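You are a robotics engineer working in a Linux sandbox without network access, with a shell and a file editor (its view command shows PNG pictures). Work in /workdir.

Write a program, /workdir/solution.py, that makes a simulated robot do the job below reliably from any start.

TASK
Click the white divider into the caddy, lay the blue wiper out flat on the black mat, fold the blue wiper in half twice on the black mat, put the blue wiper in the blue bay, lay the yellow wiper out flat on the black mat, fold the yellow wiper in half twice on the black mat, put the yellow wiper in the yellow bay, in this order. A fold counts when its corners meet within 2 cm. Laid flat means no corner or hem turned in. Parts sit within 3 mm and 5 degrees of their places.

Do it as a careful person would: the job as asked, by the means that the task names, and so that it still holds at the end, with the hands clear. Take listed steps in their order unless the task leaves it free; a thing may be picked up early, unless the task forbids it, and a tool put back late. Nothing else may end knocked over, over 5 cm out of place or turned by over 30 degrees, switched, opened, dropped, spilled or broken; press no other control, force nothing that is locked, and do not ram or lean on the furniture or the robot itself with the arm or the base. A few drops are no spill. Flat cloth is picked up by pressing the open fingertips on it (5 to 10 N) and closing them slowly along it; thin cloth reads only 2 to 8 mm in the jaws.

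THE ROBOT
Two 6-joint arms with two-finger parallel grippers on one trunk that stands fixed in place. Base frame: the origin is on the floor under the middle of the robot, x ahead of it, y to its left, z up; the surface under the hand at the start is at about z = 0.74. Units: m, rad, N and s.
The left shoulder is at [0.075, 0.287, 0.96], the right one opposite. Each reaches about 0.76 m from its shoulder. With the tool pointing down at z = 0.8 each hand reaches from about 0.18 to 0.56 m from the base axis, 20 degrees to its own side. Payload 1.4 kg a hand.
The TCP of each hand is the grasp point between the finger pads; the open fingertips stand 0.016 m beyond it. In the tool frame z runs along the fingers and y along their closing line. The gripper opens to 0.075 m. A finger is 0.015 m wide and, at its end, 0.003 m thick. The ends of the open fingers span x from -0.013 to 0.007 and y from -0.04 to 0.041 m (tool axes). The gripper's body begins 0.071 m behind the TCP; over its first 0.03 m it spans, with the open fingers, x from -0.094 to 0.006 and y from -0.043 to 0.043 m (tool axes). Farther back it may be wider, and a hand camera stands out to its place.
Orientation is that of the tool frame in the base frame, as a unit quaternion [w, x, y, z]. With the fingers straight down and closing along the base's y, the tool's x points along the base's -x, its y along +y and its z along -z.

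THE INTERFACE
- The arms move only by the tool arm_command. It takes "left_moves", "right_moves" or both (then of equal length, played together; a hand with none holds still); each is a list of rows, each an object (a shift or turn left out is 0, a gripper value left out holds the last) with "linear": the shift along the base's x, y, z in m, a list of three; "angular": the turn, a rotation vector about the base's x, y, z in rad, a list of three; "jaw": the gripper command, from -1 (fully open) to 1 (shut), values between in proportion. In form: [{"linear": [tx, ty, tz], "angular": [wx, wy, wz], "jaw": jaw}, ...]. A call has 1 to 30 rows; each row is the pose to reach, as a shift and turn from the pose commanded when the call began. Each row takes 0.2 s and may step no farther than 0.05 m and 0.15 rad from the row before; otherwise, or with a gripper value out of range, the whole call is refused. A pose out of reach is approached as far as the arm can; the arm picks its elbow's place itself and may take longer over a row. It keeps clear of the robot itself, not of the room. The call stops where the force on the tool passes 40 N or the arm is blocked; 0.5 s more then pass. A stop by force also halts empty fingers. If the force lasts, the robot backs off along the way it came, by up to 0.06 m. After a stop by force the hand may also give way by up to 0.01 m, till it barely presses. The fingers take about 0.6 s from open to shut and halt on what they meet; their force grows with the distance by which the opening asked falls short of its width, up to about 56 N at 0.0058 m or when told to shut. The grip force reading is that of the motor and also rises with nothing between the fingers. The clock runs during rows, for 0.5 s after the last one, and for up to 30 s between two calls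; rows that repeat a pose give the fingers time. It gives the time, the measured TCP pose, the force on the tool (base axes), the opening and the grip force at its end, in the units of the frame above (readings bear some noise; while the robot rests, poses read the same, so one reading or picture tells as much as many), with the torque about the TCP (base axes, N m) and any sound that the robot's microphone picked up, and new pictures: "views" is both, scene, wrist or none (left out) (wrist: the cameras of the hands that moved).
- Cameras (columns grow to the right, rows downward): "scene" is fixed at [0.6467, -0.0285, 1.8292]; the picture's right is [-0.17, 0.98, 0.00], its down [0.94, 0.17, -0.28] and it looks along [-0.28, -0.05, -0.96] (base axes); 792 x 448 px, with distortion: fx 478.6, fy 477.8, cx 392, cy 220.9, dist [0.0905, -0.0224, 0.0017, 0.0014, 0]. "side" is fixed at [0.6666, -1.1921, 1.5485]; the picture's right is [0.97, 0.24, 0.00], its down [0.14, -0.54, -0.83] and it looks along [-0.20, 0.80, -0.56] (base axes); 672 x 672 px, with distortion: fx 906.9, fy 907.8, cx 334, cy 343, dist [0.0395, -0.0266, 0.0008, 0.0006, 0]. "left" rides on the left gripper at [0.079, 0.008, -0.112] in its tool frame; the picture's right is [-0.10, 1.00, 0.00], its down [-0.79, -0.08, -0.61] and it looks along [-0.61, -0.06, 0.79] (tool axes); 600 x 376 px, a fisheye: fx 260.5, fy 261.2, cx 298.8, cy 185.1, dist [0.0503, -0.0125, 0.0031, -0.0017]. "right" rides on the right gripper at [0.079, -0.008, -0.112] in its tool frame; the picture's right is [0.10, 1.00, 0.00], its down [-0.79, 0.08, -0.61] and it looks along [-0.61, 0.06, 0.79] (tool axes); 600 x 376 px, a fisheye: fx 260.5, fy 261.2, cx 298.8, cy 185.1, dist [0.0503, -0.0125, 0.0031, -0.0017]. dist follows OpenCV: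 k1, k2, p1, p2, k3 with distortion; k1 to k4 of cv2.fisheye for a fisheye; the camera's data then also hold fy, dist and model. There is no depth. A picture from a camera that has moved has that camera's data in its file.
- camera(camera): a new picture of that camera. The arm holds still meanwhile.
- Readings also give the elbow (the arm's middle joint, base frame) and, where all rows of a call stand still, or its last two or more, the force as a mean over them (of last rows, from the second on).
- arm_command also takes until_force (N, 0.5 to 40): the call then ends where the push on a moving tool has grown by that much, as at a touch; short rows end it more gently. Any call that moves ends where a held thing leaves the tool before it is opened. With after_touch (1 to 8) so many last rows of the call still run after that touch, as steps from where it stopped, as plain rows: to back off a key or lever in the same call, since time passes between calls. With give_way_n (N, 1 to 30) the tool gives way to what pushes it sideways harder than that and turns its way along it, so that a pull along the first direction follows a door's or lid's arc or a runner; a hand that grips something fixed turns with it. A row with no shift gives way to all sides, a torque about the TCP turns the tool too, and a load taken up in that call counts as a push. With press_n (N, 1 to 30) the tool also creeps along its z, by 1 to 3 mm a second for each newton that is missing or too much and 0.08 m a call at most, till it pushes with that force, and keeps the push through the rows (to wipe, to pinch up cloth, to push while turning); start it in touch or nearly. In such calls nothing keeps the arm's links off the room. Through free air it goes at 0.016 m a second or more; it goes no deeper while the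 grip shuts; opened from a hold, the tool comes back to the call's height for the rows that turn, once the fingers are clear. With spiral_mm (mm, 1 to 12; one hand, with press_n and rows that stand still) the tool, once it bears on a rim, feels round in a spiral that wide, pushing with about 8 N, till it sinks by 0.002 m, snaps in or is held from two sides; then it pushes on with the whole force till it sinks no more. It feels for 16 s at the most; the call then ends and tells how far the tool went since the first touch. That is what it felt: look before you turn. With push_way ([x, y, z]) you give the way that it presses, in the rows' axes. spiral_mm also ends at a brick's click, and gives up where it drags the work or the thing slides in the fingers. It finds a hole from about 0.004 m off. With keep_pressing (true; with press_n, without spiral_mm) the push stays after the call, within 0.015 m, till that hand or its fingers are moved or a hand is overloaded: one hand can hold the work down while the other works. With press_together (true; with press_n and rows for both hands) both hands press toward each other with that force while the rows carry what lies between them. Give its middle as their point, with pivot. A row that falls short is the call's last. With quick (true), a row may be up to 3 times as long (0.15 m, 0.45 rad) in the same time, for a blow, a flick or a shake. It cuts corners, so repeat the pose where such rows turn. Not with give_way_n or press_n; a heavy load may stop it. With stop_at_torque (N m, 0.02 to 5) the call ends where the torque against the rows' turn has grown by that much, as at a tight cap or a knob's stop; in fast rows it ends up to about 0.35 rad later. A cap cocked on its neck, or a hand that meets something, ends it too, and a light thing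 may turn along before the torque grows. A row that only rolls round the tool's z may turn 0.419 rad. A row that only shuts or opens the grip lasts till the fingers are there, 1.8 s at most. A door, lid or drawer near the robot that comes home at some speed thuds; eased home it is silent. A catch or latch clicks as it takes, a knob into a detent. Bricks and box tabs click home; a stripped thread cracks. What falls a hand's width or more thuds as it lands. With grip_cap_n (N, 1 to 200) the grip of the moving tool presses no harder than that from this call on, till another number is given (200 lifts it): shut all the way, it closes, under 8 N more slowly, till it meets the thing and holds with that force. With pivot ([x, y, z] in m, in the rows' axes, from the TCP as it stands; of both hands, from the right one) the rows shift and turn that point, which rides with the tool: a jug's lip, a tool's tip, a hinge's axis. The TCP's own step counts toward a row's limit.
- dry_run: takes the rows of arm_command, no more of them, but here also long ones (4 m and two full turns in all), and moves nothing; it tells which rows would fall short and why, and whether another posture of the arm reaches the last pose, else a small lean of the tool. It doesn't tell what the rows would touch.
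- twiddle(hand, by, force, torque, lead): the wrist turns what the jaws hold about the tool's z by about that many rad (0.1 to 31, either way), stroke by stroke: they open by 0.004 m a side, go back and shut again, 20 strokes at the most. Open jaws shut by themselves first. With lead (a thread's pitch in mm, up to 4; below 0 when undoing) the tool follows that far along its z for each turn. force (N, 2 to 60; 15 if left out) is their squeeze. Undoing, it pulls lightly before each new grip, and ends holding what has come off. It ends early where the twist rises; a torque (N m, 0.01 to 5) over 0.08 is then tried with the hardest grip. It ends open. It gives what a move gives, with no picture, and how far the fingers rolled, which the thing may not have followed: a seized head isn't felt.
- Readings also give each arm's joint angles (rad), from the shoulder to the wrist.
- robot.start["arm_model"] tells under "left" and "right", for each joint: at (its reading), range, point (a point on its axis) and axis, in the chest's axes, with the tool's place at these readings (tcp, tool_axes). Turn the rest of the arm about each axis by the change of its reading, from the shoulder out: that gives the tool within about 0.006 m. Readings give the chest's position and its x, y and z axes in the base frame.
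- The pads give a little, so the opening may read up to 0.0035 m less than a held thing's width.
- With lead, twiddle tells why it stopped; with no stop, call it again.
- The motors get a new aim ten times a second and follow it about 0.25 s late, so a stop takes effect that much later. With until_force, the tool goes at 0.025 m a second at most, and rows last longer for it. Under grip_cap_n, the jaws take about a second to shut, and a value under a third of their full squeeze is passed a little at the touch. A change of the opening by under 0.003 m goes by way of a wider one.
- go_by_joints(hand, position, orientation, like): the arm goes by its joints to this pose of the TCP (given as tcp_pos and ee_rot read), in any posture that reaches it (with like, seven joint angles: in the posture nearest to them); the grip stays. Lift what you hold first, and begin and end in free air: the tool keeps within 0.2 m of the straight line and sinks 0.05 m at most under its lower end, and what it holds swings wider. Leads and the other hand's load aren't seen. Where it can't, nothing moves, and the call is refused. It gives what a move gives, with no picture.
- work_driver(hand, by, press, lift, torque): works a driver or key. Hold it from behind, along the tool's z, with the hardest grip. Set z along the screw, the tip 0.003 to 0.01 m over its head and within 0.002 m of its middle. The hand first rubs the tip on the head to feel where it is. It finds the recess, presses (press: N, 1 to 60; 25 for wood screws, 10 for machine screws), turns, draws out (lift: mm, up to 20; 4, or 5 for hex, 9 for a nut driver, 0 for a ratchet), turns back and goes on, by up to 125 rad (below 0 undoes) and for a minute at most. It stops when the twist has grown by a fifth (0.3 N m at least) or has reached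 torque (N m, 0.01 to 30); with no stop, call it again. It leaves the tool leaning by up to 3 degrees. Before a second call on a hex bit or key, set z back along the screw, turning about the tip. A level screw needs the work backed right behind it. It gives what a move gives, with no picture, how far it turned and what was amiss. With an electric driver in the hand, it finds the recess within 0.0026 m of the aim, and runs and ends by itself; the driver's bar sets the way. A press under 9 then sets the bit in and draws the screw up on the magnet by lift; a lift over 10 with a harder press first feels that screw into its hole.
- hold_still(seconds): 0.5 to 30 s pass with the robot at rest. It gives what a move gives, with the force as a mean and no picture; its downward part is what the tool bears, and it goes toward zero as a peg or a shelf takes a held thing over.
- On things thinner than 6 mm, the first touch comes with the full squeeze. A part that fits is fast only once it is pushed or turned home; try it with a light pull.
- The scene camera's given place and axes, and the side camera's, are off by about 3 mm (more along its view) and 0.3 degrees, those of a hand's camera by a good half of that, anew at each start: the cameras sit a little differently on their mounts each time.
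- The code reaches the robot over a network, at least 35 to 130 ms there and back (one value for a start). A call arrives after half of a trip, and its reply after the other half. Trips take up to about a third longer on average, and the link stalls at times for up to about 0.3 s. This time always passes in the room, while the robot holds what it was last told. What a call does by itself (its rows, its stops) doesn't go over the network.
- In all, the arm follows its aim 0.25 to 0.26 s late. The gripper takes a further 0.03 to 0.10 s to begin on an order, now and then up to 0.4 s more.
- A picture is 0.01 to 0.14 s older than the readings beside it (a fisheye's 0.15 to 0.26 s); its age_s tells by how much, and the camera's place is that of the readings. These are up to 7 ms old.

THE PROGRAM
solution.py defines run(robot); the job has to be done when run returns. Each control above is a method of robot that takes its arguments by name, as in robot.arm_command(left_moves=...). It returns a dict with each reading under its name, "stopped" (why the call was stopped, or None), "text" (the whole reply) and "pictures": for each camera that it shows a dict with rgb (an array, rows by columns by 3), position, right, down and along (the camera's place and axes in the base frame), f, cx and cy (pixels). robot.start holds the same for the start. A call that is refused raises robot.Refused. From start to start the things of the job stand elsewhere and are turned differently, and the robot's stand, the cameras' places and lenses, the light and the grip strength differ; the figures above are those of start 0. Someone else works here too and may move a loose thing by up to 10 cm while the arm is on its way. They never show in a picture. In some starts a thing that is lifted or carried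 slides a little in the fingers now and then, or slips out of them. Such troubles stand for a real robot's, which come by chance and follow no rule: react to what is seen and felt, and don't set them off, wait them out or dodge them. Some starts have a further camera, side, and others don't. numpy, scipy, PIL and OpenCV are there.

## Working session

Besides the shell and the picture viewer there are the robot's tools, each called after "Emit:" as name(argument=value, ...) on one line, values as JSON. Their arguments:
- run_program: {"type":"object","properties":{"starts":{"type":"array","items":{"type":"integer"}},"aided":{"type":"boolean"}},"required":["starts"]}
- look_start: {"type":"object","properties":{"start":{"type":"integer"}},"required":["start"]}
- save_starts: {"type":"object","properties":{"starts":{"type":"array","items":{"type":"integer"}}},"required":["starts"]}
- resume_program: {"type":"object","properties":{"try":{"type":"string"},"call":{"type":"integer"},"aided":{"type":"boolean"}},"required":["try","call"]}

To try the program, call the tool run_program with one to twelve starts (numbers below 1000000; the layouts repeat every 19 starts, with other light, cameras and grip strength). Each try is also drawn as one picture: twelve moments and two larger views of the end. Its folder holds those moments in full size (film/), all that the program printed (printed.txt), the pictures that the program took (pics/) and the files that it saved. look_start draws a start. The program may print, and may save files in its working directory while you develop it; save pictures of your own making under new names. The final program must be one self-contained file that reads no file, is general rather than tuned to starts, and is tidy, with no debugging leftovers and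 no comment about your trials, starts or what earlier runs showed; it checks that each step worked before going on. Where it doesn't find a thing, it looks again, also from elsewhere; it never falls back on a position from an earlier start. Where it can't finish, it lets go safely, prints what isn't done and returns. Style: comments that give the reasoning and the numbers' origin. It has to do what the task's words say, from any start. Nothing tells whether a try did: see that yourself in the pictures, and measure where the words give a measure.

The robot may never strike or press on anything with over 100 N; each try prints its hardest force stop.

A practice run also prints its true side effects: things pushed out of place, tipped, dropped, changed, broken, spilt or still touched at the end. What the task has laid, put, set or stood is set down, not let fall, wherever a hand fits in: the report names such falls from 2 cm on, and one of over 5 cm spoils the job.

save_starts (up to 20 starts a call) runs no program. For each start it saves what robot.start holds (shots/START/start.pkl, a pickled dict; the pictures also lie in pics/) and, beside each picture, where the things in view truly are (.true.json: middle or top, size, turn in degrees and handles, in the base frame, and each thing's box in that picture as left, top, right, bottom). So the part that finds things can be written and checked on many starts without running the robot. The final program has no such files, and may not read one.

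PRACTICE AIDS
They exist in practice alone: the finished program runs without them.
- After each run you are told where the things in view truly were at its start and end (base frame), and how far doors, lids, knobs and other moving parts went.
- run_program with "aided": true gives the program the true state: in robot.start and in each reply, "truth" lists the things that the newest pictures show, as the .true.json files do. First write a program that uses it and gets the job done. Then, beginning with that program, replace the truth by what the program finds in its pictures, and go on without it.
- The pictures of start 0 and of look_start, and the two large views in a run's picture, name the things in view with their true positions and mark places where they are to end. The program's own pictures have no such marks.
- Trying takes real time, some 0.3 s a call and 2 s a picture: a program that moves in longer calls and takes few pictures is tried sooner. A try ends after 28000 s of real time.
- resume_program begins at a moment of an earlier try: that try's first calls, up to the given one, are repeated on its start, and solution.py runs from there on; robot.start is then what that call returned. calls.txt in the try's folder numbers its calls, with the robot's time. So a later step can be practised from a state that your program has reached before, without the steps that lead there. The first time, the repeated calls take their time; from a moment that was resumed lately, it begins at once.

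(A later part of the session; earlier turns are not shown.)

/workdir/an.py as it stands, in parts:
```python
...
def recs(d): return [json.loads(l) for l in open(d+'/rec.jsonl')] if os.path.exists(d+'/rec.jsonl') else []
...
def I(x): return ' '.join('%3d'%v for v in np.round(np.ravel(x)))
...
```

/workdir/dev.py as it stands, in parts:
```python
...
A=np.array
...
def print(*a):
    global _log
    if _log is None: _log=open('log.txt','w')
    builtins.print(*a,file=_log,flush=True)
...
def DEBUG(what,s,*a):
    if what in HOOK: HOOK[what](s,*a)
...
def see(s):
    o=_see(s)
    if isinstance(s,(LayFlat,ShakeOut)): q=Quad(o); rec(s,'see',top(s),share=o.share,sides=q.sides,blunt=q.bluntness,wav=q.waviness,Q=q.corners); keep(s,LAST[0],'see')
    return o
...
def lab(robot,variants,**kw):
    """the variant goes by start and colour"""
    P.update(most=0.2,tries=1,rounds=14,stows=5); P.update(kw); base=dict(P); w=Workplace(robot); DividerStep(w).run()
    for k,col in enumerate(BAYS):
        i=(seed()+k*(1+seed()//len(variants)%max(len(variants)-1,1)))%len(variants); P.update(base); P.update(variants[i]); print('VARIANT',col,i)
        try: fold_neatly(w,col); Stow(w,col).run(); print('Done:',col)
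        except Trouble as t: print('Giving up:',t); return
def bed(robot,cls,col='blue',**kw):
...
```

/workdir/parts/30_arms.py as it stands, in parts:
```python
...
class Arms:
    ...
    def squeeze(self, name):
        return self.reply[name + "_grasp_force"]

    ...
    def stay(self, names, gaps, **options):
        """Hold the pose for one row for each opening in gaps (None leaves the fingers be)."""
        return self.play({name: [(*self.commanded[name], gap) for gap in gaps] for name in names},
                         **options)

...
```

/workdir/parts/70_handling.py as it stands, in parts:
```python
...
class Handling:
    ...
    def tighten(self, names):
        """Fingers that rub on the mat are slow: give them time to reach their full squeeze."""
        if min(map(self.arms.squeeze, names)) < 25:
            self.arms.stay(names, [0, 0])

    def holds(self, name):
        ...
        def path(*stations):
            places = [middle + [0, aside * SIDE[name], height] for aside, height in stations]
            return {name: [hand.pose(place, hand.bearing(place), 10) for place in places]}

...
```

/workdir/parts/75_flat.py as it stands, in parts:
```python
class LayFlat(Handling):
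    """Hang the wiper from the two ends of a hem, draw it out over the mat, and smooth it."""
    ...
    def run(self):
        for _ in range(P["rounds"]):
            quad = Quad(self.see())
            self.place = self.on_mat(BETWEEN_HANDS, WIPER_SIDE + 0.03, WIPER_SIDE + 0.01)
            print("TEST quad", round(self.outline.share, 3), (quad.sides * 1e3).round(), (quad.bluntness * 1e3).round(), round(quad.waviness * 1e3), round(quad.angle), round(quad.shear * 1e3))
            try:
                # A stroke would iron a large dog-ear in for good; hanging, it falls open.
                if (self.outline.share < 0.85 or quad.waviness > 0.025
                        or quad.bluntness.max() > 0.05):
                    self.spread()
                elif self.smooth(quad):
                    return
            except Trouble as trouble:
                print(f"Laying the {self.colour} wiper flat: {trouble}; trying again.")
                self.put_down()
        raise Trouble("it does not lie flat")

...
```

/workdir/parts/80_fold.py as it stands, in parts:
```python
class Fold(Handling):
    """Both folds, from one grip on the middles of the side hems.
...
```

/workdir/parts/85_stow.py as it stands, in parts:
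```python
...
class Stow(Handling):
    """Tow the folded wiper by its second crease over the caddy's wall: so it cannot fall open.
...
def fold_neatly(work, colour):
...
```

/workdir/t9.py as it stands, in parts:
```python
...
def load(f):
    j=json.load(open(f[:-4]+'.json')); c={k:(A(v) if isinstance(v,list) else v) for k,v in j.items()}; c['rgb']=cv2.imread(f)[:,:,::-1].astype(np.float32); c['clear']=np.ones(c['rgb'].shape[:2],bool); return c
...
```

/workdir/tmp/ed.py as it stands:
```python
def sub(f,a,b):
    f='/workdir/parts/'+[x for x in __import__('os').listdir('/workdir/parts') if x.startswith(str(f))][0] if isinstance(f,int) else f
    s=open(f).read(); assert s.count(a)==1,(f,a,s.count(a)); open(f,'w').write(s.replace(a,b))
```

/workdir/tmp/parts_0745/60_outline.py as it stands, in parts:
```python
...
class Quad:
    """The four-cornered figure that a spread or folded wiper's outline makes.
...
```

```bash
cd /workdir; python3 an.py cone+notes+flats 278
```

```text
08:03:17
start shear | fold1 top-bottom x,y(along swing): lying, held | end P1 P2 P3 rel P4: x (y) (z) = spread flat top | stowed
0 198b@76   5 r| -5 -10, -1   7|  6   1  -9 (-10  -3  -4) ( 16  16   1) =22 16 17 @92| 19
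0 200b@144  0 r|  1 -19, -8 -15| 13   4   4 (-39  -5 -13) (  0  16   5) =41 41 27 @161
0 200b@255 15 r| -1  13, 29  21|-14  -2  -3 ( 22   2  16) (  3  11   0) =26 26 24 @271
0 200b@69  -6 r| -6 -17,-19  -7|  8  -5 -16 ( -6   9 -10) ( 13  16   1) =27 24 24 @86
0 202b@55   0 r|  2  -3,  1   6|  6   5  -2 ( -2   1   2) (  9   7   1) =12  9 19 @71| 10
0 203y@312 18 r|  2   7,  1   6
0 204b@64   9 r| -3   3,  7   5| -2  -3  -2 ( -6   7   5) (  5   8   0) =13 13 18 @80| 10
0 206b@85   4 r| -5  -7, -3  -2| -2 -12  -5 ( -3   8  -5) ( 11  14   1) =20 15 20 @101| 17
0 207y@210  3 r|  1  -3,  4   5|  1   2   1 ( -9   4  -1) ( 18  10   1) =20 13 20 @226| 18
1 195b@108  5 r|  1  -2, -4  -3|  3 -14   0 ( -2  21   0) (  3   3   2) =29 29 22 @125
1 195b@199  3 r| 12  11, 18   4| 14  23  12 (  2  -1   9) (  7   6  -3) =24 23 25 @216
1 195b@52   4 r| -7   0,  2   5| 12  10 -11 (-12  -7   4) (  6   6   1) =28 28 20 @69
1 197b@135 14 r| 32 -22,-15 -24| 23  11  32 (-34   6 -19) (  9   3   4) =42 42 26 @152
1 197b@218  7 r| 18 -26,-18 -23| 25   8  18 (-22   9 -25) (  7   9   0) =37 35 28 @235
1 197b@63   8 r| -2 -15,-23  -6| 21 -14   1 (-21  13 -13) (  0  14   1) =51 49 25 @80
1 198y@197  2 r| 19 -27,-13 -19| 15   1  18 (-29   5 -25) (  7  13  -3) =38 37 25 @214
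1 198y@286  4 r| 25 -25,-17 -29| 39  23  18 (-41  -5 -16) ( -1  13  -6) =57 57 27 @303
1 201b@134 12 r|  1  -6,-11  12| 12   4  -1 (  2  -9  -2) ( 18   0   2) =23 14 20 @151
1 201b@251 -4 r|  9 -20,-15 -25| 12  -4   9 (-41  12 -17) (  0  10   0) =56 55 24 @268
1 201b@52   4 r| -8  -7, -4  -5| 12  -8  -8 (-27  11  -2) (  0  11   2) =44 43 26 @69
1 202y@127 10 r|  0  -6, -9  -6| 15  -1   3 (-31   6  -5) (  0   8   7) =41 40 29 @144
1 202y@232  6 r|  1   2,  3   3|  8   5   0 ( -2   7   4) (  6   5   2) =11 10 16 @249| 15
1 203b@227  4 r| -5 -10, -1   6|  6   6 -10 ( -5   1   3) ( 19   7  10) =21 18 23 @244| 21
1 203b@60   9 r| -1 -19,-32 -19| 24  -8  -1 (-37  -4 -16) (  0  11   2) =47 46 31 @77
1 204y@117  8 r| -1   2,  4   2|  4   1  -2 ( -4  13   6) (  4   5   0) =17 17 17 @133| 10
1 205b@134  8 r| -5  -9, -8  -3|  4  -9  -5 ( -8  13  -5) (  0   7   1) =26 25 24 @152
1 205b@241  7 r|-13  -3, -5   1|  8  -4 -15 (-10  10   2) (  0   8  -4) =26 26 22 @259
1 205b@62  11 r|  0  -1, -3   1|  9  -8   1 ( -9  17  -1) (  4   0   1) =31 31 24 @80
1 206y@206 -7 r| 18 -41,-11 -27| 25  12  31 (-27  12 -27) (  8   0   9) =44 43 31 @223
1 206y@311-12 r|  2 -18,  1 -35| -2 -10   2 (-51  16 -16) ( 17   0   1) =70 67 24 @328
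1 207b@114  9 r|  2  -3,  2   4|  6   1   1 ( -8   6  -1) ( 14  14   1) =17 15 23 @131| 16
1 207b@51   6 r| -2  -6,-16  -5|  5  -9  -1 ( -6  15  -4) (  0   3   2) =25 25 21 @67
195 done 0 sees [21, 0] Folding blue : its corners do not meet x3; Giving up: its corners do not meet
197 done 0 sees [24, 0] Folding blue : its corners do not meet x3; Giving up: its corners do not meet
198 done 2 sees [9, 23] Laying yellow : it is not in fingers; Folding yellow : its corners do not meet x2
199 done 0 sees [0, 0] Divider: it slipped out; Divider: it is not there x3; Divider: out of reach x2
200 done 0 sees [27, 0] Divider: it has slid in fingers; Folding blue : its corners do not meet x3; Giving up: its corners do not meet
201 done 0 sees [30, 0] Folding blue : its corners do not meet x3; Unfolding blue : it is not in fingers.; Laying blue : it has been moved x2; Giving up: its corners do not meet
202 done 2 sees [6, 16] Folding yellow : its corners do not meet; Laying yellow : it has been moved
203 done 2 sees [24, 6] Laying blue : it is not in fingers x2; Folding blue : its corners do not meet; Unfolding blue : a hand could not go on.; Unfolding blue : it is not in fingers. x2; Laying blue : a hand could not go on
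204 done 2 sees [7, 3] 
205 done 0 sees [26, 0] Folding blue : its corners do not meet x3; Giving up: its corners do not meet
206 done 2 sees [10, 26] Laying blue : it is not in fingers; Folding yellow : its corners do not meet x2
207 done 2 sees [11, 8] Laying blue : it is not in fingers; Folding blue : its corners do not meet
195: (29)T(41)H(k14 b22 w12 s-9)30(k5 b18 w6 s-5)20(k5 b22 w6 s5) // (49)H(59)H(k27 b18 w15 s23)30(k7 b18 w5 s6) // (42)H(59)H(59)H(k22 b22 w12 s5)21(k21 b22 w12 s9)30(k17 b22 w12 s7)30(k7 b20 w5 s3)20(k11 b20 w8 s8)21(k8 b21 w5 s8) // 
197: (25)T(38)H(k57 b17 w18 s9)30(k18 b17 w14 s-2)21(k11 b17 w13 s-3)21(k11 b16 w12 s-6)20(k10 b16 w8 s15) // (52)H(80)H(k6 b21 w6 s8)30(k3 b24 w5 s0)21(k3 b24 w4 s-1)20(k3 b21 w8 s21) // (65)H(74)H(k51 b24 w8 s9)30(k4 b24 w7 s-8)20(k7 b26 w7 s9)30(k6 b24 w8 s2)21(k8 b26 w9 s0)20(k8 b25 w7 s13) // 
198: (27)T(43)H(k17 b30 w12 s-7)30(k4 b28 w6 s-8)21(k9 b32 w10 s-7)30(k3 b28 w6 s-7)219(k7 b34 w9 s-2)30(k3 b28 w7 s-3)20(k10 b30 w7 s14) // (31)T!(28)T(72)H(80)H(81)H(k6 b26 w5 s1)30(k2 b26 w5 s0)21(k3 b28 w6 s1)30(k4 b26 w6 s0)21(k3 b26 w6 s0)20(k6 b28 w7 s18) // (58)H(59)H(k4 b30 w3 s4)30(k2 b28 w2 s1)21(k2 b30 w3 s2)21(k3 b28 w3 s1)309(k1 b30 w3 s2)21(k5 b28 w4 s2)20(k11 b28 w5 s20) // (42)H
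199: 
200: (29)T(41)H(k10 b22 w3 s-14)30(k4 b24 w4 s-9)20(k4 b26 w7 s11)30(k2 b24 w6 s6) // (42)H(40)H(k27 b26 w12 s-2)30(k11 b34 w7 s-1)21(k6 b24 w6 s-1)20(k10 b24 w8 s19)21(k9 b26 w8 s7) // (40)H(51)H(48)H(41)S(38)H(k20 b32 w9 s9)21(k5 b32 w4 s11)30(k1 b30 w5 s6)30(k1 b30 w3 s7)219(k2 b34 w3 s7)30(k1 b32 w3 s6) // 
201: (29)T(41)H(k3 b15 w4 s-11)30(k-1 b22 w4 s-7)20(k5 b22 w6 s14) // (33)H(73)H(k12 b26 w7 s4)30(k2 b24 w3 s2)20(k1 b28 w3 s12)30(k-1 b28 w4 s9)219(k1 b26 w4 s7)30(k0 b30 w4 s6) // (31)H!(31)H(60)H!(60)H(k6 b40 w5 s-5)21(k4 b38 w4 s-6)30(k5 b34 w4 s-6)30(k5 b40 w3 s-7)219(k5 b39 w3 s-7)30(k4 b39 w3 s-5)219(k3 b38 w4 s-6)30(k4 b39 w3 s-5)20(k11 b38 w6 s20) // 
202: (29)H(k12 b28 w5 s-5)30(k0 b24 w2 s-7)20(k4 b26 w5 s12)30(k2 b24 w4 s6)21(k1 b28 w4 s6) // (36)T(63)H(k13 b16 w12 s-2)21(k3 b17 w4 s0)20(k4 b17 w5 s14) // (44)H(57)H!(57)H(55)H(67)H(71)S(76)H(k11 b17 w7 s3)21(k2 b18 w6 s0)20(k4 b17 w5 s12) // 
203: (29)H!(28)T!(32)H(k16 b16 w7 s-19)30(k-1 b15 w4 s-11)20(k3 b15 w5 s10) // (26)H(41)T(25)H!(21)H(49)T(51)H(k61 b17 w31 s-40)H(k17 b26 w11 s-13)21(k6 b30 w10 s-11)30(k8 b32 w9 s-13)30(k9 b32 w9 s-13)219(k4 b31 w4 s-7)30(k3 b32 w3 s-9)21(k2 b34 w3 s-7)20(k8 b31 w5 s11) // (31)H(80)H(75)H(k13 b18 w9 s13)30(k2 b18 w4 s5)20(k9 b18 w4 s19) // 
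204: (30)T(45)H(k10 b17 w6 s-17)30(k1 b20 w3 s-9)20(k3 b17 w4 s7)21(k4 b17 w4 s2)20(k7 b17 w6 s11) // (34)T(k9 b22 w4 s0)20(k7 b18 w6 s17) // 
205: (27)T(35)H(69)H(k23 b20 w20 s-7)30(k3 b17 w3 s-3)20(k4 b20 w4 s12) // (40)H(79)H(k28 b24 w19 s0)21(k9 b20 w7 s-2)20(k11 b21 w4 s17)30(k8 b19 w5 s11) // (44)H(k246 b30 w130 s71)H(84)H(k19 b26 w13 s-3)30(k13 b26 w9 s-5)21(k16 b26 w13 s-8)21(k16 b24 w14 s-7)30(k8 b20 w8 s-3)20(k13 b17 w9 s12)21(k17 b17 w14 s7)30(k9 b20 w9 s9) // 
206: (30)T!(30)T(41)H(k5 b36 w5 s-9)30(k1 b38 w5 s-4)21(k4 b32 w5 s-3)21(k4 b34 w5 s-3)30(k-1 b26 w4 s-4)20(k4 b28 w6 s13)30(k1 b26 w4 s11) // (35)T(48)H(k5 b44 w4 s5)21(k4 b44 w4 s0)30(k1 b48 w4 s-1)30(k2 b46 w5 s-3)219(k4 b45 w4 s-3)30(k1 b48 w4 s-2)219(k5 b48 w4 s-2)30(k2 b48 w4 s-2)219(k5 b48 w3 s-3)30(k1 b46 w4 s-2)20(k6 b46 w5 s13) // (41)H(50)H(55)H(k10 b29 w7 s-1)30(k5 b28 w7 s-1)21(k5 b28 w6 s-2)21(k5 b28 w7 s-3)309(k4 b24 w5 s-4)30(k3 b22 w4 s-5)20(k15 b22 w5 s12)21(k14 b20 w6 s9) // 
207: (27)H!(28)H(k13 b18 w7 s-8)30(k6 b16 w4 s-5)20(k7 b17 w6 s9) // (47)H(57)H(k12 b28 w6 s-3)30(k7 b18 w5 s-5)20(k6 b18 w4 s12) // (30)T(50)H(65)H(k15 b24 w11 s-6)30(k7 b22 w7 s-4)20(k11 b18 w8 s15)21(k11 b20 w10 s11)30(k7 b19 w8 s8) // 
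```

```bash
cd /workdir; grep -v "look " runs/278_start199/log.txt | cut -c1-190; cat parts/50_divider.py; python3 tmp/ears.py 278 | awk '$9>=24 || $14>=24'
```

```text
#1 overview/park/travel/glide t5(+4.8) | l [0.1087, 0.5673, 0.9459] F[-0.91, -1.91, -0.75] gap 75.2 g0 | r [0.108, -0.5648, 0.9452] F[-1.0, 2.17, -1.04] gap 74.9 g0
TEST bar [ 0.376 -0.275  0.801] -6.0 0.6219726800918579
#5 lab/locate/travel/glide t24(+19.3) | r [0.3724, -0.2756, 0.8695] F[-0.86, 0.43, 0.23] gap 35.8 g0
TEST plate [0.8259 0.2706 0.    ] -2.9999999999999956 0.4746764600276947
#6 lab/locate/travel/glide t27(+3.2) | r [0.3728, -0.2803, 0.8276] F[-0.21, -0.12, 0.51] gap 35.8 g0
TEST plate [ 0.1414 -1.1581  0.    ] -3.9999999999999956 0.5155327320098877
#7 lab/pick_up/glide t30(+2.5) | r [0.3738, -0.2805, 0.7866] F[-0.7, 0.0, 1.1] gap 35.8 g0
#8 lab/pick_up/stay t32(+1.9) | r [0.3743, -0.281, 0.7862] F[-1.42, 0.1, 0.67] gap 13.2 g53
TEST plate [-0.2 -1.4  0. ] -3.9999999999999956 0.5543411374092102
#9 lab/pick_up/glide t34(+2.5) | r [0.377, -0.2813, 0.8393] F[0.13, 0.08, -1.08] gap 13.2 g53
TEST plate [0.2 0.6 0. ] -3.956433640139885 0.3582267165184021
#10 lab/seat/glide t39(+4.9) | r [0.3992, -0.4025, 0.8372] F[-2.13, 0.76, 0.54] gap 0.0 g41
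      >> stopped in row 16 (right hand): the held thing left the tool; the commanded pose is now the measured one
Divider: it slipped out; starting over.
#11 lab/put_aside/let_go t41(+1.9) | r [0.3985, -0.4022, 0.8389] F[0.01, 0.16, -1.24] gap 39.9 g0
#12 ut_aside/let_go/rise/glide t43(+1.8) | r [0.3993, -0.4015, 0.8807] F[-0.25, -0.28, -0.8] gap 39.9 g0
#13 overview/park/travel/glide t46(+3.6) | r [0.1141, -0.5562, 0.9483] F[0.18, -2.01, 0.46] gap 39.9 g0
TEST bar [ 0.301 -0.31   0.801] 0.0 0.4102940559387207
#15 lab/locate/travel/glide t60(+13.9) | r [0.2978, -0.3146, 0.8675] F[0.05, 0.43, 0.15] gap 36.1 g0
TEST plate [-43.3013 -48.7491   0.    ] -6.0 0.0
Divider: it is not there; starting over.
#16 overview/park/travel/glide t65(+4.8) | r [0.1142, -0.5533, 0.947] F[-0.9, 2.4, -1.04] gap 36.1 g0
TEST bar [0.598 0.212 0.801] -82.0 0.2860468924045563
#18 lab/locate/travel/glide t79(+13.9) | r [0.6153, 0.1105, 0.8334] F[-5.8, -2.7, 1.6] gap 36.1 g0
#19 lab/locate/travel/glide t80(+1.4) | r [0.5991, 0.1923, 0.8204] F[3.1, 2.3, -2.3] gap 36.1 g0
      >> right hand out of reach, approached as far as the arm can: row 4 (row 4: the arm is stretched; short by 0.002 m and 0.087 rad)
Divider: out of reach; starting over.
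#20 overview/park/travel/glide t87(+6.6) | r [0.2026, -0.5667, 0.9414] F[-0.9, 0.9, -1.7] gap 36.1 g0
#21 overview/park/travel/glide t89(+2.0) | r [0.1164, -0.5546, 0.9549] F[-0.81, 2.19, -0.7] gap 36.1 g0
TEST bar [0.416 0.165 0.801] -5.0 0.18483299016952515
#23 te/viewpoints/travel/glide t101(+12.0) | r [0.3556, -0.3056, 0.954] F[-1.1, 0.13, -0.68] gap 75.0 g0
TEST bar [0.291 0.115 0.801] 61.0 0.3138294219970703
#24 lab/locate/travel/glide t110(+8.7) | r [0.295, 0.0979, 0.8508] F[-0.35, -0.07, 0.84] gap 36.1 g0
TEST plate [-38.1178 -46.0507   0.    ] 55.00000000000001 0.0
Divider: it is not there; starting over.
#25 overview/park/travel/glide t116(+6.7) | r [0.1107, -0.5536, 0.9479] F[-1.12, 2.24, -0.71] gap 36.1 g0
TEST bar [ 0.301 -0.31   0.801] 0.0 0.41640037298202515
#27 lab/locate/travel/glide t129(+12.2) | r [0.2963, -0.3126, 0.8689] F[0.0, 0.2, -0.05] gap 36.1 g0
TEST plate [-43.3013 -48.7491   0.    ] -6.0 0.0
Divider: it is not there; starting over.
#28 overview/park/travel/glide t133(+4.7) | r [0.1116, -0.5527, 0.9451] F[-0.38, 1.09, -0.2] gap 36.1 g0
TEST bar [0.598 0.213 0.801] -83.0 0.3028244078159332
#30 lab/locate/travel/glide t148(+14.2) | r [0.6232, 0.1096, 0.8398] F[-4.6, -2.3, 1.3] gap 36.1 g0
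#31 lab/locate/travel/glide t149(+1.4) | r [0.6088, 0.1911, 0.8294] F[1.9, 1.5, -1.9] gap 36.1 g0
      >> right hand out of reach, approached as far as the arm can: row 4 (row 4: the arm is stretched; short by 0.001 m and 0.052 rad)
Divider: out of reach; starting over.
Traceback (most recent call last):
  File "/workdir/dev.py", line 36, in g
    try: f(Spy(robot))
         ~^^^^^^^^^^^^
  File "solution.py", line 5, in run
    lab(robot,[dict(pinch=0.04,skew=1,lift=0.003),dict(pinch=0.035,skew=-1,lift=0.005)],tries=3,rounds=24)
    ~~~^^^^^^^^^^^^^^^^^^^^^^^^^^^^^^^^^^^^^^^^^^^^^^^^^^^^^^^^^^^^^^^^^^^^^^^^^^^^^^^^^^^^^^^^^^^^^^^^^^^
  File "/workdir/dev.py", line 104, in lab
    P.update(most=0.2,tries=1,rounds=14,stows=5); P.update(kw); base=dict(P); w=Workplace(robot); DividerStep(w).run()
                                                                                                  ~~~~~~~~~~~~~~~~~~^^
  File "/workdir/parts/50_divider.py", line 94, in run
    raise Trouble("the divider is not clicked in")
dev.Trouble: the divider is not clicked in

# ----------------------------------------------------------------------------------------------
# The divider: a 3 mm plate on two feet, with a grip bar on the middle of its upper edge.
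# ----------------------------------------------------------------------------------------------

PLATE_HEIGHT, BAR_HEIGHT, FOOT_OFFSET = 0.054, 0.062, 0.055


def whiteness(rgb):
    """Higher on the divider, even in the hand's shadow, than on the table or the mat."""
    red, green, blue = np.moveaxis(np.log(rgb + 15), -1, 0)
    return green + 2 * np.minimum(red - green, 0.05) - 2 * np.maximum(np.abs(red - blue) - 0.3, 0)


def find_bar(cam, bench, ruled_out=()):
    """The top of the standing divider's 80 by 14 mm bar and its heading, or None."""
    def streak(view):
        white = whiteness(view.rgb)
        free = morph(view.seen, cv2.MORPH_ERODE, round(0.012 / view.pitch))
        free &= ~morph(coloured(view.rgb), cv2.MORPH_DILATE, round(0.006 / view.pitch))
        free &= depth_inside(bench.table, view.points) > 0.04
        free &= depth_inside(bench.caddy_outline(), view.points) < 0  # its lettering would match
        for place in ruled_out:
            free &= norm(view.points - place, axis=-1) > 0.04

        def score(mean):
            sides = [mean(white, (0.018, 0.003), ahead, 0.004 * side)
                     - mean(white, (0.018, 0.005), ahead, 0.012 * side)
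                     for ahead in (-0.029, -0.01, 0.01, 0.029) for side in (1, -1)]
            ends = [sum(mean(white, (0.01, 0.003), 0.033 * end, 0.004 * side)
                        - mean(white, (0.008, 0.003), 0.044 * end, 0.005 * side)
                        for side in (1, -1)) / 2 for end in (1, -1)]
            return free * np.maximum(sides + 2 * ends, 0).prod(0) ** (1 / 12)
        return score

    view = TopView(cam, BENCH_LOW, BENCH_HIGH, TABLE_Z + BAR_HEIGHT - 0.001, 0.003)
    top, angle, _ = seek(view, streak(view), range(-90, 90, 9))
    view = TopView(cam, top - 0.07, top + 0.07, top[2], 0.001)
    top, angle, contrast = seek(view, streak(view), angle + np.arange(-7, 7.1))
    print("TEST bar", top, angle, contrast)
    return (top, angle) if contrast > 0.2 else None


def find_plate(cam, middle, angle, reach=0.012, least=0.27):
    """The middle of the divider's lower edge and its heading, from a guess at both, or None.

    The rear foot lies straight under the hand's camera, out of the hand's shadow. It tells the
    place along the plate; the plate's upper edge above it tells the place across, and the turn.
    """
    foot = middle - toward(angle) * FOOT_OFFSET
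    low, high = (TopView(cam, foot - reach - 0.025, foot + reach + 0.025, foot[2] + z, 0.0004)
                 for z in (0.002, PLATE_HEIGHT))
    white, light = whiteness(low.rgb), np.log(high.rgb[..., 0] + 15)

    def score(mean):
        lugs = [mean(white, (0.004, 0.005), 0.0055 * end, 0.009 * side)
                - mean(white, (0.004, 0.005), 0.0105 * end, 0.009 * side)
                for end in (1, -1) for side in (1, -1)]
        ridge = [mean(light, (0.016, 0.003), ahead) - mean(light, (0.016, 0.002), ahead, aside)
                 for ahead in (-0.008, 0.008) for aside in (-0.003, 0.003)]
        near = norm((low.points - foot)[..., :2], axis=-1) < reach
        return near * np.maximum(lugs + ridge, 0).prod(0) ** (1 / 8)

    foot, angle, contrast = seek(low, score, angle + np.arange(-6, 6.1, 1))
    print("TEST plate", (at(foot + toward(angle) * FOOT_OFFSET, middle[2]) - middle) * 1e3, angle, contrast)
    return (at(foot + toward(angle) * FOOT_OFFSET, middle[2]), angle) if contrast > least else None


class DividerStep:
    """The right hand stands the divider between the ribs in the middle of the caddy's sides."""

    GRIP_DEPTH = 0.028  # the pads still cover the 16 mm bar after it has slid by a centimetre
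    CARRY_HEIGHT = 0.056  # 20 mm over the caddy's rim
    GAP = 0.036

    def __init__(self, work):
        self.work, self.arms, self.bench = work, work.arms, work.bench
        self.hand = work.arms.hand["right"]
        self.ruled_out = []
        self.in_hand = self.level = None
        self.clicked = False

    def run(self):
        for _ in range(6):
            try:
                self.pick_up(*self.locate())
                self.seat()
                self.let_go()
                if not self.clicked:
                    self.check()
                return
            except Trouble as trouble:
                print(f"Divider: {trouble}; starting over.")
                self.put_aside()
        raise Trouble("the divider is not clicked in")

    def locate(self):
        """The middle of the divider's foot and its heading, as seen from close above."""
        self.bench.find_caddy(self.work.overview())
        for cam in self.work.viewpoints("right"):
            found = find_bar(cam, self.bench, self.ruled_out)
            if found:
                break
        top, angle = need(found, "it is nowhere to be seen standing")
        bearing = self.hand.bearing(top)
        found = at(top, self.bench.ground(top)), bearing + wrap(angle - bearing, 180)
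        self.ruled_out = self.ruled_out[-1:] + [top]
        for height in (0.05, 0.012):
            over = self.hand.pose(found[0] + (BAR_HEIGHT + height) * UP, found[1])
            need(self.arms.travel({"right": over}, gap=self.GAP, views="wrist"), "out of reach")
            found = need(find_plate(self.arms.look("right"), *found, 0.018), "it is not there")
        self.ruled_out = []
        return found

    def pick_up(self, foot, angle):
        arms, grip = self.arms, foot + (BAR_HEIGHT - self.GRIP_DEPTH) * UP
        turn = self.hand.pose(grip + self.CARRY_HEIGHT * UP, angle)[1]
        need(arms.move({"right": (grip, turn)}, speed=0.05, rest=1), "the hand was blocked")
        arms.stay(["right"], [0.025, 0.016, 0, 0, 0], views="wrist")
        need(0.01 < arms.gap("right") < 0.017, "the fingers missed its bar")
        cam = arms.look("right")
        foot, angle = find_plate(cam, foot, angle) or (foot, angle)
        tip, turn = cam["hand"]
        self.in_hand = turn.inv().apply(foot - tip)
        self.level = tool(0, tool_angles(turn)[1])
        arms.move({"right": (tip + self.CARRY_HEIGHT * UP, turn)}, speed=0.08, views="wrist")
        self.see_held(arms.look("right"))

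    def held_foot(self, pose=None):
        tip, turn = pose or self.arms.where("right")
        return tip + turn.apply(self.in_hand)

    def pose_for(self, foot, angle):
        turn = Rotation.from_euler("z", angle, degrees=True) * self.level
        return foot - turn.apply(self.in_hand), turn

    def see_held(self, cam):
        """Where the held divider's foot is. Askew by 5 degrees, it would show 4 mm aside."""
        need(self.arms.gap("right") > 0.01, "it slipped out")
        held, angle = self.held_foot(cam["hand"]), tool_angles(cam["hand"][1])[0]
        foot, _ = need(find_plate(cam, held, angle, least=0.15), "it has slid in the fingers")
        slid = (foot - held) @ toward(angle)  # the pads leave it no play across
        need(abs(slid) < 0.005, "it has slid in the fingers")
        return held + slid * toward(angle)

    def seat(self):
        """Line it up by the caddy's own edges, feel for both slots, and press it home."""
        arms, bench = self.arms, self.bench
        goal = at(bench.caddy, CADDY_RIM_Z + 0.014)
        angle = max((wrap(bench.caddy_angle + s) for s in (90, -90)),
                    key=lambda a: self.hand.posture(*self.pose_for(goal, a))[0] - a / 1000)
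        high = self.pose_for(at(goal, TABLE_Z + self.CARRY_HEIGHT), angle)
        for _ in range(3):
            need(arms.move({"right": high}, speed=0.1, views="wrist"), "the way was blocked")
            for looks_left in range(5, -1, -1):
                cam = arms.look("right", bench.caddy_landmarks)
                need(cam["located"], "the caddy is not where it was")
                miss = goal - self.see_held(cam)
                if norm(miss[:2]) < 0.001 or not looks_left:
                    break
                tip, turn = arms.commanded["right"]
                arms.glide({"right": (tip + miss, high[1] * cam["hand"][1].inv() * turn)},
                           views="wrist")
            if self.press_home():
                return
        raise Trouble("it does not go into the slots")

    def press_home(self):
        arms, heard = self.arms, ""
        for rows, options in ((7, dict(press_n=4)), (10, dict(press_n=15, spiral_mm=5))):
            arms.stay(["right"], [None] * rows, **options)
            heard += arms.heard()
        if self.held_foot()[2] > CADDY_FLOOR_Z + 0.012 and not heard:
            return False  # still on the rim, where a harder push would only skew it
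        arms.stay(["right"], [None] * 8, press_n=20)
        print("TEST depth", self.held_foot()[2] - CADDY_FLOOR_Z, heard, arms.heard())
        self.clicked = "snap" in heard + arms.heard()
        return self.clicked or self.held_foot()[2] < CADDY_FLOOR_Z + 0.001

    def let_go(self):
        """Take the push off first, or the hand would drop as its fingers open."""
        tip, turn = self.arms.commanded["right"]
        self.arms.play({"right": [(tip + 0.003 * UP, turn, gap)
                                  for gap in (None, None, 0.02, 0.04, 0.04)]})
        self.arms.rise(["right"], 0.045, speed=0.08, views="wrist")
        self.in_hand = None

    def check(self):
        """Where it went down without a click to be heard, the hand's camera has to tell."""
        cam = self.arms.look("right", self.bench.caddy_landmarks)
        angle = tool_angles(self.arms.where("right")[1])[0]
        foot, angle = need(find_plate(cam, self.bench.caddy, angle, least=0.15),
                           "it is not in its slots")
        need(norm(foot - self.bench.caddy) < 0.005
             and abs(wrap(angle - self.bench.caddy_angle - 90, 180)) < 5, "it sits askew")

    def put_aside(self):
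        """Stand a divider that is still in the hand on the mat, where nothing is in its way."""
        arms = self.arms
        if self.in_hand is not None and arms.gap("right") > 0.01:
            spot = at(mix(self.bench.mat, self.hand.base, 0.2), MAT_Z)
            arms.rise(["right"], TABLE_Z + 0.08 - self.held_foot()[2], speed=0.08, rest=1)
            arms.move({"right": [self.pose_for(spot + z * UP, 0) for z in (0.08, 0.025)]},
                      speed=0.08)
            arms.stay(["right"], [None] * 15, press_n=5)  # this also rights it in the fingers
        if arms.gap("right") < 0.02:
            self.let_go()


278_start198 b @39 own 3 q 2 b 30 z 6 -> b 30 z 6 H90
278_start198 y @166 own 1 q 2 b 24 z 4 -> b 26 z 3 H90
278_start198 y @166 own 3 q 0 b 25 z 1 -> b 25 z 1 TH90H90
278_start200 b @50 own 3 q 2 b 22 z 6 -> b 24 z 5 H90
278_start202 b @30 own 3 q 2 b 28 z 1 -> b 30 z 1 H90
278_start206 b @48 own 1 q 0 b 35 z 1 -> b 17 z 1 -
278_start206 b @48 own 3 q 2 b 30 z 1 -> b 24 z 1 H90
278_start206 y @145 own 1 q 2 b 44 z 19 -> b 46 z 19 -
```

```bash
cd /workdir; cat > tmp/cu.py <<'E'
import sys; sys.path.insert(0,'/workdir')
import dev
from an import *
it=[]
for n,calls,k in (('278_start206',(145,175),1),('273_start193',(29,60),1),('278_start202',(30,50),3)):
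    d='/workdir/runs/'+n; R=[r for r in recs(d) if r['l']=='see']
    for f in sorted(glob.glob(d+'/pics/*_[lr]*.png')):
        c=int(f.split('/')[-1][:3]); cam={k_:A(v) if isinstance(v,list) else v for k_,v in json.load(open(f[:-3]+'json')).items()}
        t=cam.get('t'); 
        it.append((n,f,cam))
    for r in R:
        if calls[0]<=r['call']<=calls[1]: C=A(r['C'])[k]; Q=A(r['Q']); q=Q[norm(Q-C,axis=1).argmin()]; print(n,r['call'],I((C-q)*1e3),I(C*1e3))
print(it[0][2].keys()); os.system('sed -n 146,150p /workdir/runs/278_start206/calls.txt | cut -c1-300')
E
python3 tmp/cu.py
```

```text
146 445.4 s arm_command
147 447.5 s arm_command
148 449.9 s arm_command
149 452.0 s arm_command
150 453.4 s arm_command
278_start206 145 -16 -13  16 604  89 762
278_start206 151 -14 -15  16 646 105 762
278_start206 157 -14 -15  16 629 100 762
278_start206 163 -14 -15  16 599  94 762
278_start206 169 -15 -13  16 643 116 762
278_start206 175 -13 -15  16 597 103 762
273_start193 29  20  18  -2 324 -254 744
273_start193 35  17  17  -2 298 -281 744
273_start193 41  18  18  -2 302 -269 744
273_start193 47  18  15  -2 336 -260 744
273_start193 53  20  15  -2 300 -286 744
273_start193 59  17  17  -2 354 -274 744
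278_start202 30  -8  -7  -2 591  16 744
278_start202 36  -5  -6  -2 562   5 744
278_start202 42  -7  -6  -2 559   5 744
278_start202 48  -5  -5  -2 529  19 744
dict_keys(['position', 'right', 'down', 'along', 'f', 'cx', 'cy', 'fy', 'dist', 'model', 'age_s'])
```

```bash
cd /workdir; grep -v "look " runs/276_start191/log.txt | cut -c1-190 | head -30; python3 an.py runs 275,276 pinched 300
```

```text
REC 1 flat
#3 pinch/touch/travel/glide t188(+11.5) | l [0.4677, 0.1026, 0.8311] F[-2.63, 1.22, 0.02] gap 49.5 g0 | r [0.4588, -0.1549, 0.8292] F[2.28, 0.45, -0.08] gap 50.2 g0
TEST still 0.0 0.0
TEST still 0.0 0.0
#4 pinch/touch/glide t190(+2.1) | l [0.4675, 0.1043, 0.7674] F[-3.3, 1.5, 0.9] gap 49.5 g0 | r [0.4688, -0.1542, 0.7646] F[0.4, 0.9, 0.4] gap 50.2 g0
#5 pinch/touch/stay t192(+1.8) | l [0.4675, 0.1046, 0.7609] F[-1.83, 0.45, 5.8] gap 49.5 g0 | r [0.4681, -0.1531, 0.7566] F[-1.46, -0.89, 6.1] gap 50.3 g0
REC 2 pinchingl
REC 3 pinchingr
#8 pinch/stay t199(+7.2) | l [0.4685, 0.1034, 0.7611] F[-1.42, 0.47, 8.95] gap 6.5 g8 | r [0.4697, -0.1507, 0.7563] F[-2.27, -1.53, 8.74] gap 2.9 g53
#9 pinch/tighten/stay t200(+1.0) | l [0.4685, 0.1034, 0.7611] F[-1.91, 0.58, 8.6] gap 6.5 g9 | r [0.4697, -0.1508, 0.7563] F[-2.15, -1.71, 9.15] gap 2.9 g52
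REC 4 pinchedl
REC 5 pinchedr
#12 rise/glide t202(+1.9) | l [0.4672, 0.1045, 0.8111] F[0.3, 0.2, -0.5] gap 0.0 g38 | r [0.4694, -0.1517, 0.8092] F[0.6, 0.3, 0.3] gap 2.9 g52
      >> stopped in row 4 (left hand): the held thing left the tool; the commanded pose is now the measured one
#13 carry/glide t207(+4.9) | l [0.6096, 0.1124, 0.9098] F[-0.24, 0.06, 0.19] gap 0.0 g38 | r [0.6071, -0.1597, 0.9011] F[-0.27, 0.18, 0.71] gap 2.9 g53
Traceback (most recent call last):
  File "/workdir/dev.py", line 36, in g
    try: f(Spy(robot))
         ~^^^^^^^^^^^^
  File "solution.py", line 6, in run
    bed(robot,Fold,**[dict(pforce=7,pinch=0.05),dict(pforce=12)][runno()%2]).run()
    ~~~~~~~~~~~~~~~~~~~~~~~~~~~~~~~~~~~~~~~~~~~~~~~~~~~~~~~~~~~~~~~~~~~~~~~~~~~~^^
  File "/workdir/parts/80_fold.py", line 39, in run
    self.carry(path((drop - 0.03, drop + 0.025), (drop + 0.12, drop + 0.02)), speed=0.08, rest=4)
    ~~~~~~~~~~^^^^^^^^^^^^^^^^^^^^^^^^^^^^^^^^^^^^^^^^^^^^^^^^^^^^^^^^^^^^^^^^^^^^^^^^^^^^^^^^^^^
  File "/workdir/parts/70_handling.py", line 144, in carry
    self.check_grip(ways)
    ~~~~~~~~~~~~~~~^^^^^^
  File "/workdir/parts/70_handling.py", line 140, in check_grip
    need(all(map(self.holds, names)), "it is not in the fingers")
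08:04:55
```

View /workdir/tmp/a.png

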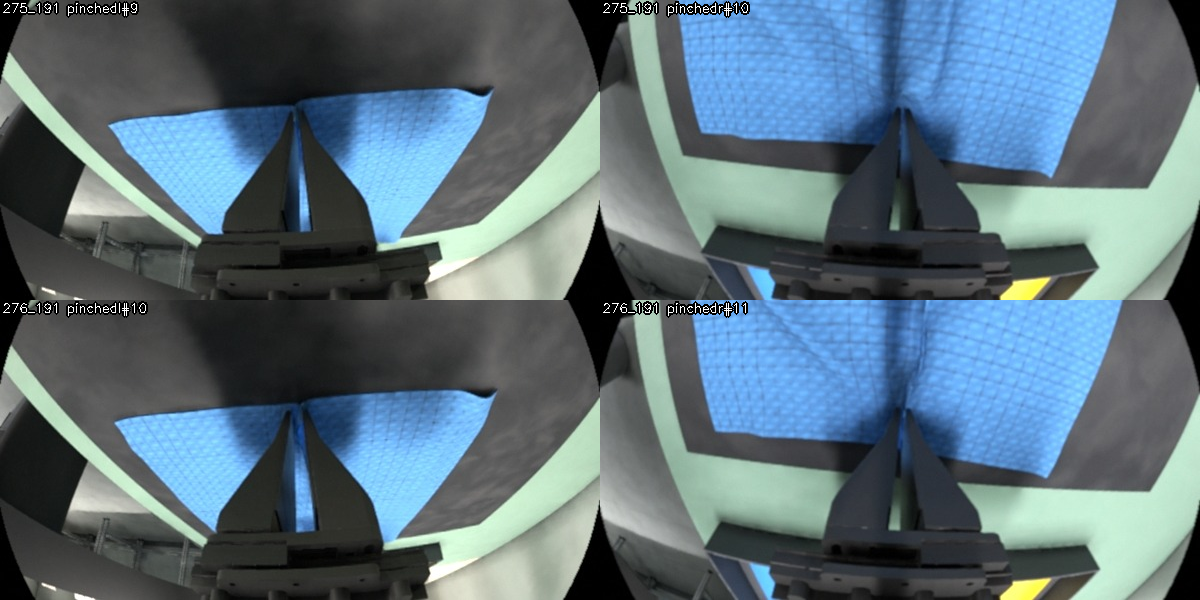

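```bash
cd /workdir/tmp; cat > e2.py <<'E'
from ed import sub
sub(80,'''        quad = Quad(self.see())
        DEBUG("flat", self, quad)
''','''        quad = Quad(self.see())
        self.STUB = P["pinch"] / 2 - 0.004
        DEBUG("flat", self, quad)
''')
sub(70,'''        """Fingers that rub on the mat are slow: give them time to reach their full squeeze."""
        if min(map(self.arms.squeeze, names)) < 25:
            self.arms.stay(names, [0, 0])
''','''        """Fingers that rub on the mat may halt early, too weak to hold: they shut once more."""
        halted = [name for name in names if self.arms.squeeze(name) < 14]
        if halted:
            self.arms.stay(halted, [max(map(self.arms.gap, halted)) + 0.004, 0, 0])
''')
sub(80,'skew=1,','skew=-1,')
sub(80,'lift=0.003','lift=0.004')
sub('/workdir/dev.py',"        try: fold_neatly(w,col); Stow(w,col).run(); print('Done:',col)\n","""        try:
            if P['tries']>1: fold_neatly(w,col)
            else:
                LayFlat(w,col).run()
                try: Fold(w,col).run()
                except Trouble as t:
                    print('Folding:',t)
                    if 'corners' not in str(t): raise
            Stow(w,col).run(); print('Done:',col)
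""")
E
python3 e2.py; cd ..; cat > solution.py <<'E'
import sys; sys.path[:0]=['/workdir','/workdir/tmp']
from dev import *
@guard
def run(robot):
    lab(robot,[dict(pinch=0.045),dict(pinch=0.051)],tries=1,rounds=24,cap=720)
E
python3 -c "import solution"; grep -h "take/reach_under/glide" runs/278*/log.txt | awk 'NR%2==0' | sed 's/.*F\[//' | cut -d']' -f1 | tr '\n' ';'; grep -h "pinch/stay\|pinch/tighten" runs/27[38]*/log.txt | grep -o "gap [0-9.]* g[0-9]*" | awk '{printf "%s/%s ",$2,substr($3,2)}' | tr ' ' '\n' | awk -F/ '$2<25' | tr '\n' ' '
```

```text
-1.7, -9.5, 5.6;-1.0, -13.3, 6.5;-0.5, -12.6, 5.5;0.6, -13.9, 7.8;-2.3, -13.2, 6.1;-2.7, -7.9, 2.8;-0.5, -5.8, 3.3;-2.4, -8.7, 3.7;-2.1, -9.0, 4.6;2.6/15 2.6/15 2.8/7 2.8/8 2.6/8 2.6/8 3.1/6 3.1/6 2.7/12 2.7/12 4.6/15 4.6/15 2.9/8 2.9/8 2.9/16 2.9/16 3.6/9 2.9/6 3.6/9 2.9/6 2.8/9 2.8/13 2.8/10 2.8/14 2.8/10 2.5/11 2.8/10 2.5/11 2.8/14 2.8/14 3.0/6 3.0/6 2.5/14 2.9/9 2.5/14 2.9/9 2.9/6 2.9/9 2.9/7 2.9/9 2.4/9 2.7/9 2.4/10 2.7/9 2.9/7 2.9/8 4.9/15 4.9/15 4.8/6 4.8/6 2.9/5 2.9/5 3.6/5 3.6/6 2.6/21 3.0/7 2.6/21 3.0/8 2.7/8 2.7/9 2.7/8 2.4/13 2.7/8 2.4/13 2.2/16 2.2/16 2.5/10 2.4/18 2.5/8 2.4/18 3.1/12 3.1/13 2.6/14 2.4/6 2.6/14 2.4/6 2.6/16 2.6/17 2.2/14 2.2/13 2.6/16 2.6/15 2.6/8 2.4/21 2.6/7 2.4/22 3.6/6 3.6/6 2.3/15 2.8/21 2.3/15 2.8/20 2.9/7 2.9/7 2.0/13 2.7/11 2.0/12 2.7/12 4.4/18 4.4/18 2.5/21 2.0/9 2.5/21 2.0/9 3.5/11 3.5/11 3.5/7 3.5/7 5.1/8 5.1/8 3.0/8 3.0/8 3.0/9 3.0/9 2.7/7 2.7/7 3.5/17 3.5/17 2.4/13 2.4/13 0.4/2 0.4/2 2.1/14 2.1/15 3.1/10 2.5/14 3.1/11 2.5/13 3.7/8 3.7/8 2.5/23 2.1/21 2.5/23 2.1/21 2.7/8 2.7/8 2.4/11 3.0/7 2.4/11 3.0/7 2.5/12 2.0/22 2.5/12 2.0/23 2.5/8 2.5/8 2.6/19 3.0/14 2.6/18 3.0/14 2.7/9 3.1/7 2.7/9 3.1/7 2.7/9 2.6/10 2.7/9 2.6/10 2.2/17 2.2/18 3.2/6 2.9/8 3.2/7 2.9/7 3.0/10 3.0/10 2.6/8 2.5/15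 2.6/8 2.5/15 2.5/10 2.5/10 3.2/8 3.2/8 3.0/8 3.0/8 2.7/10 3.2/5 2.7/9 3.2/6 
```

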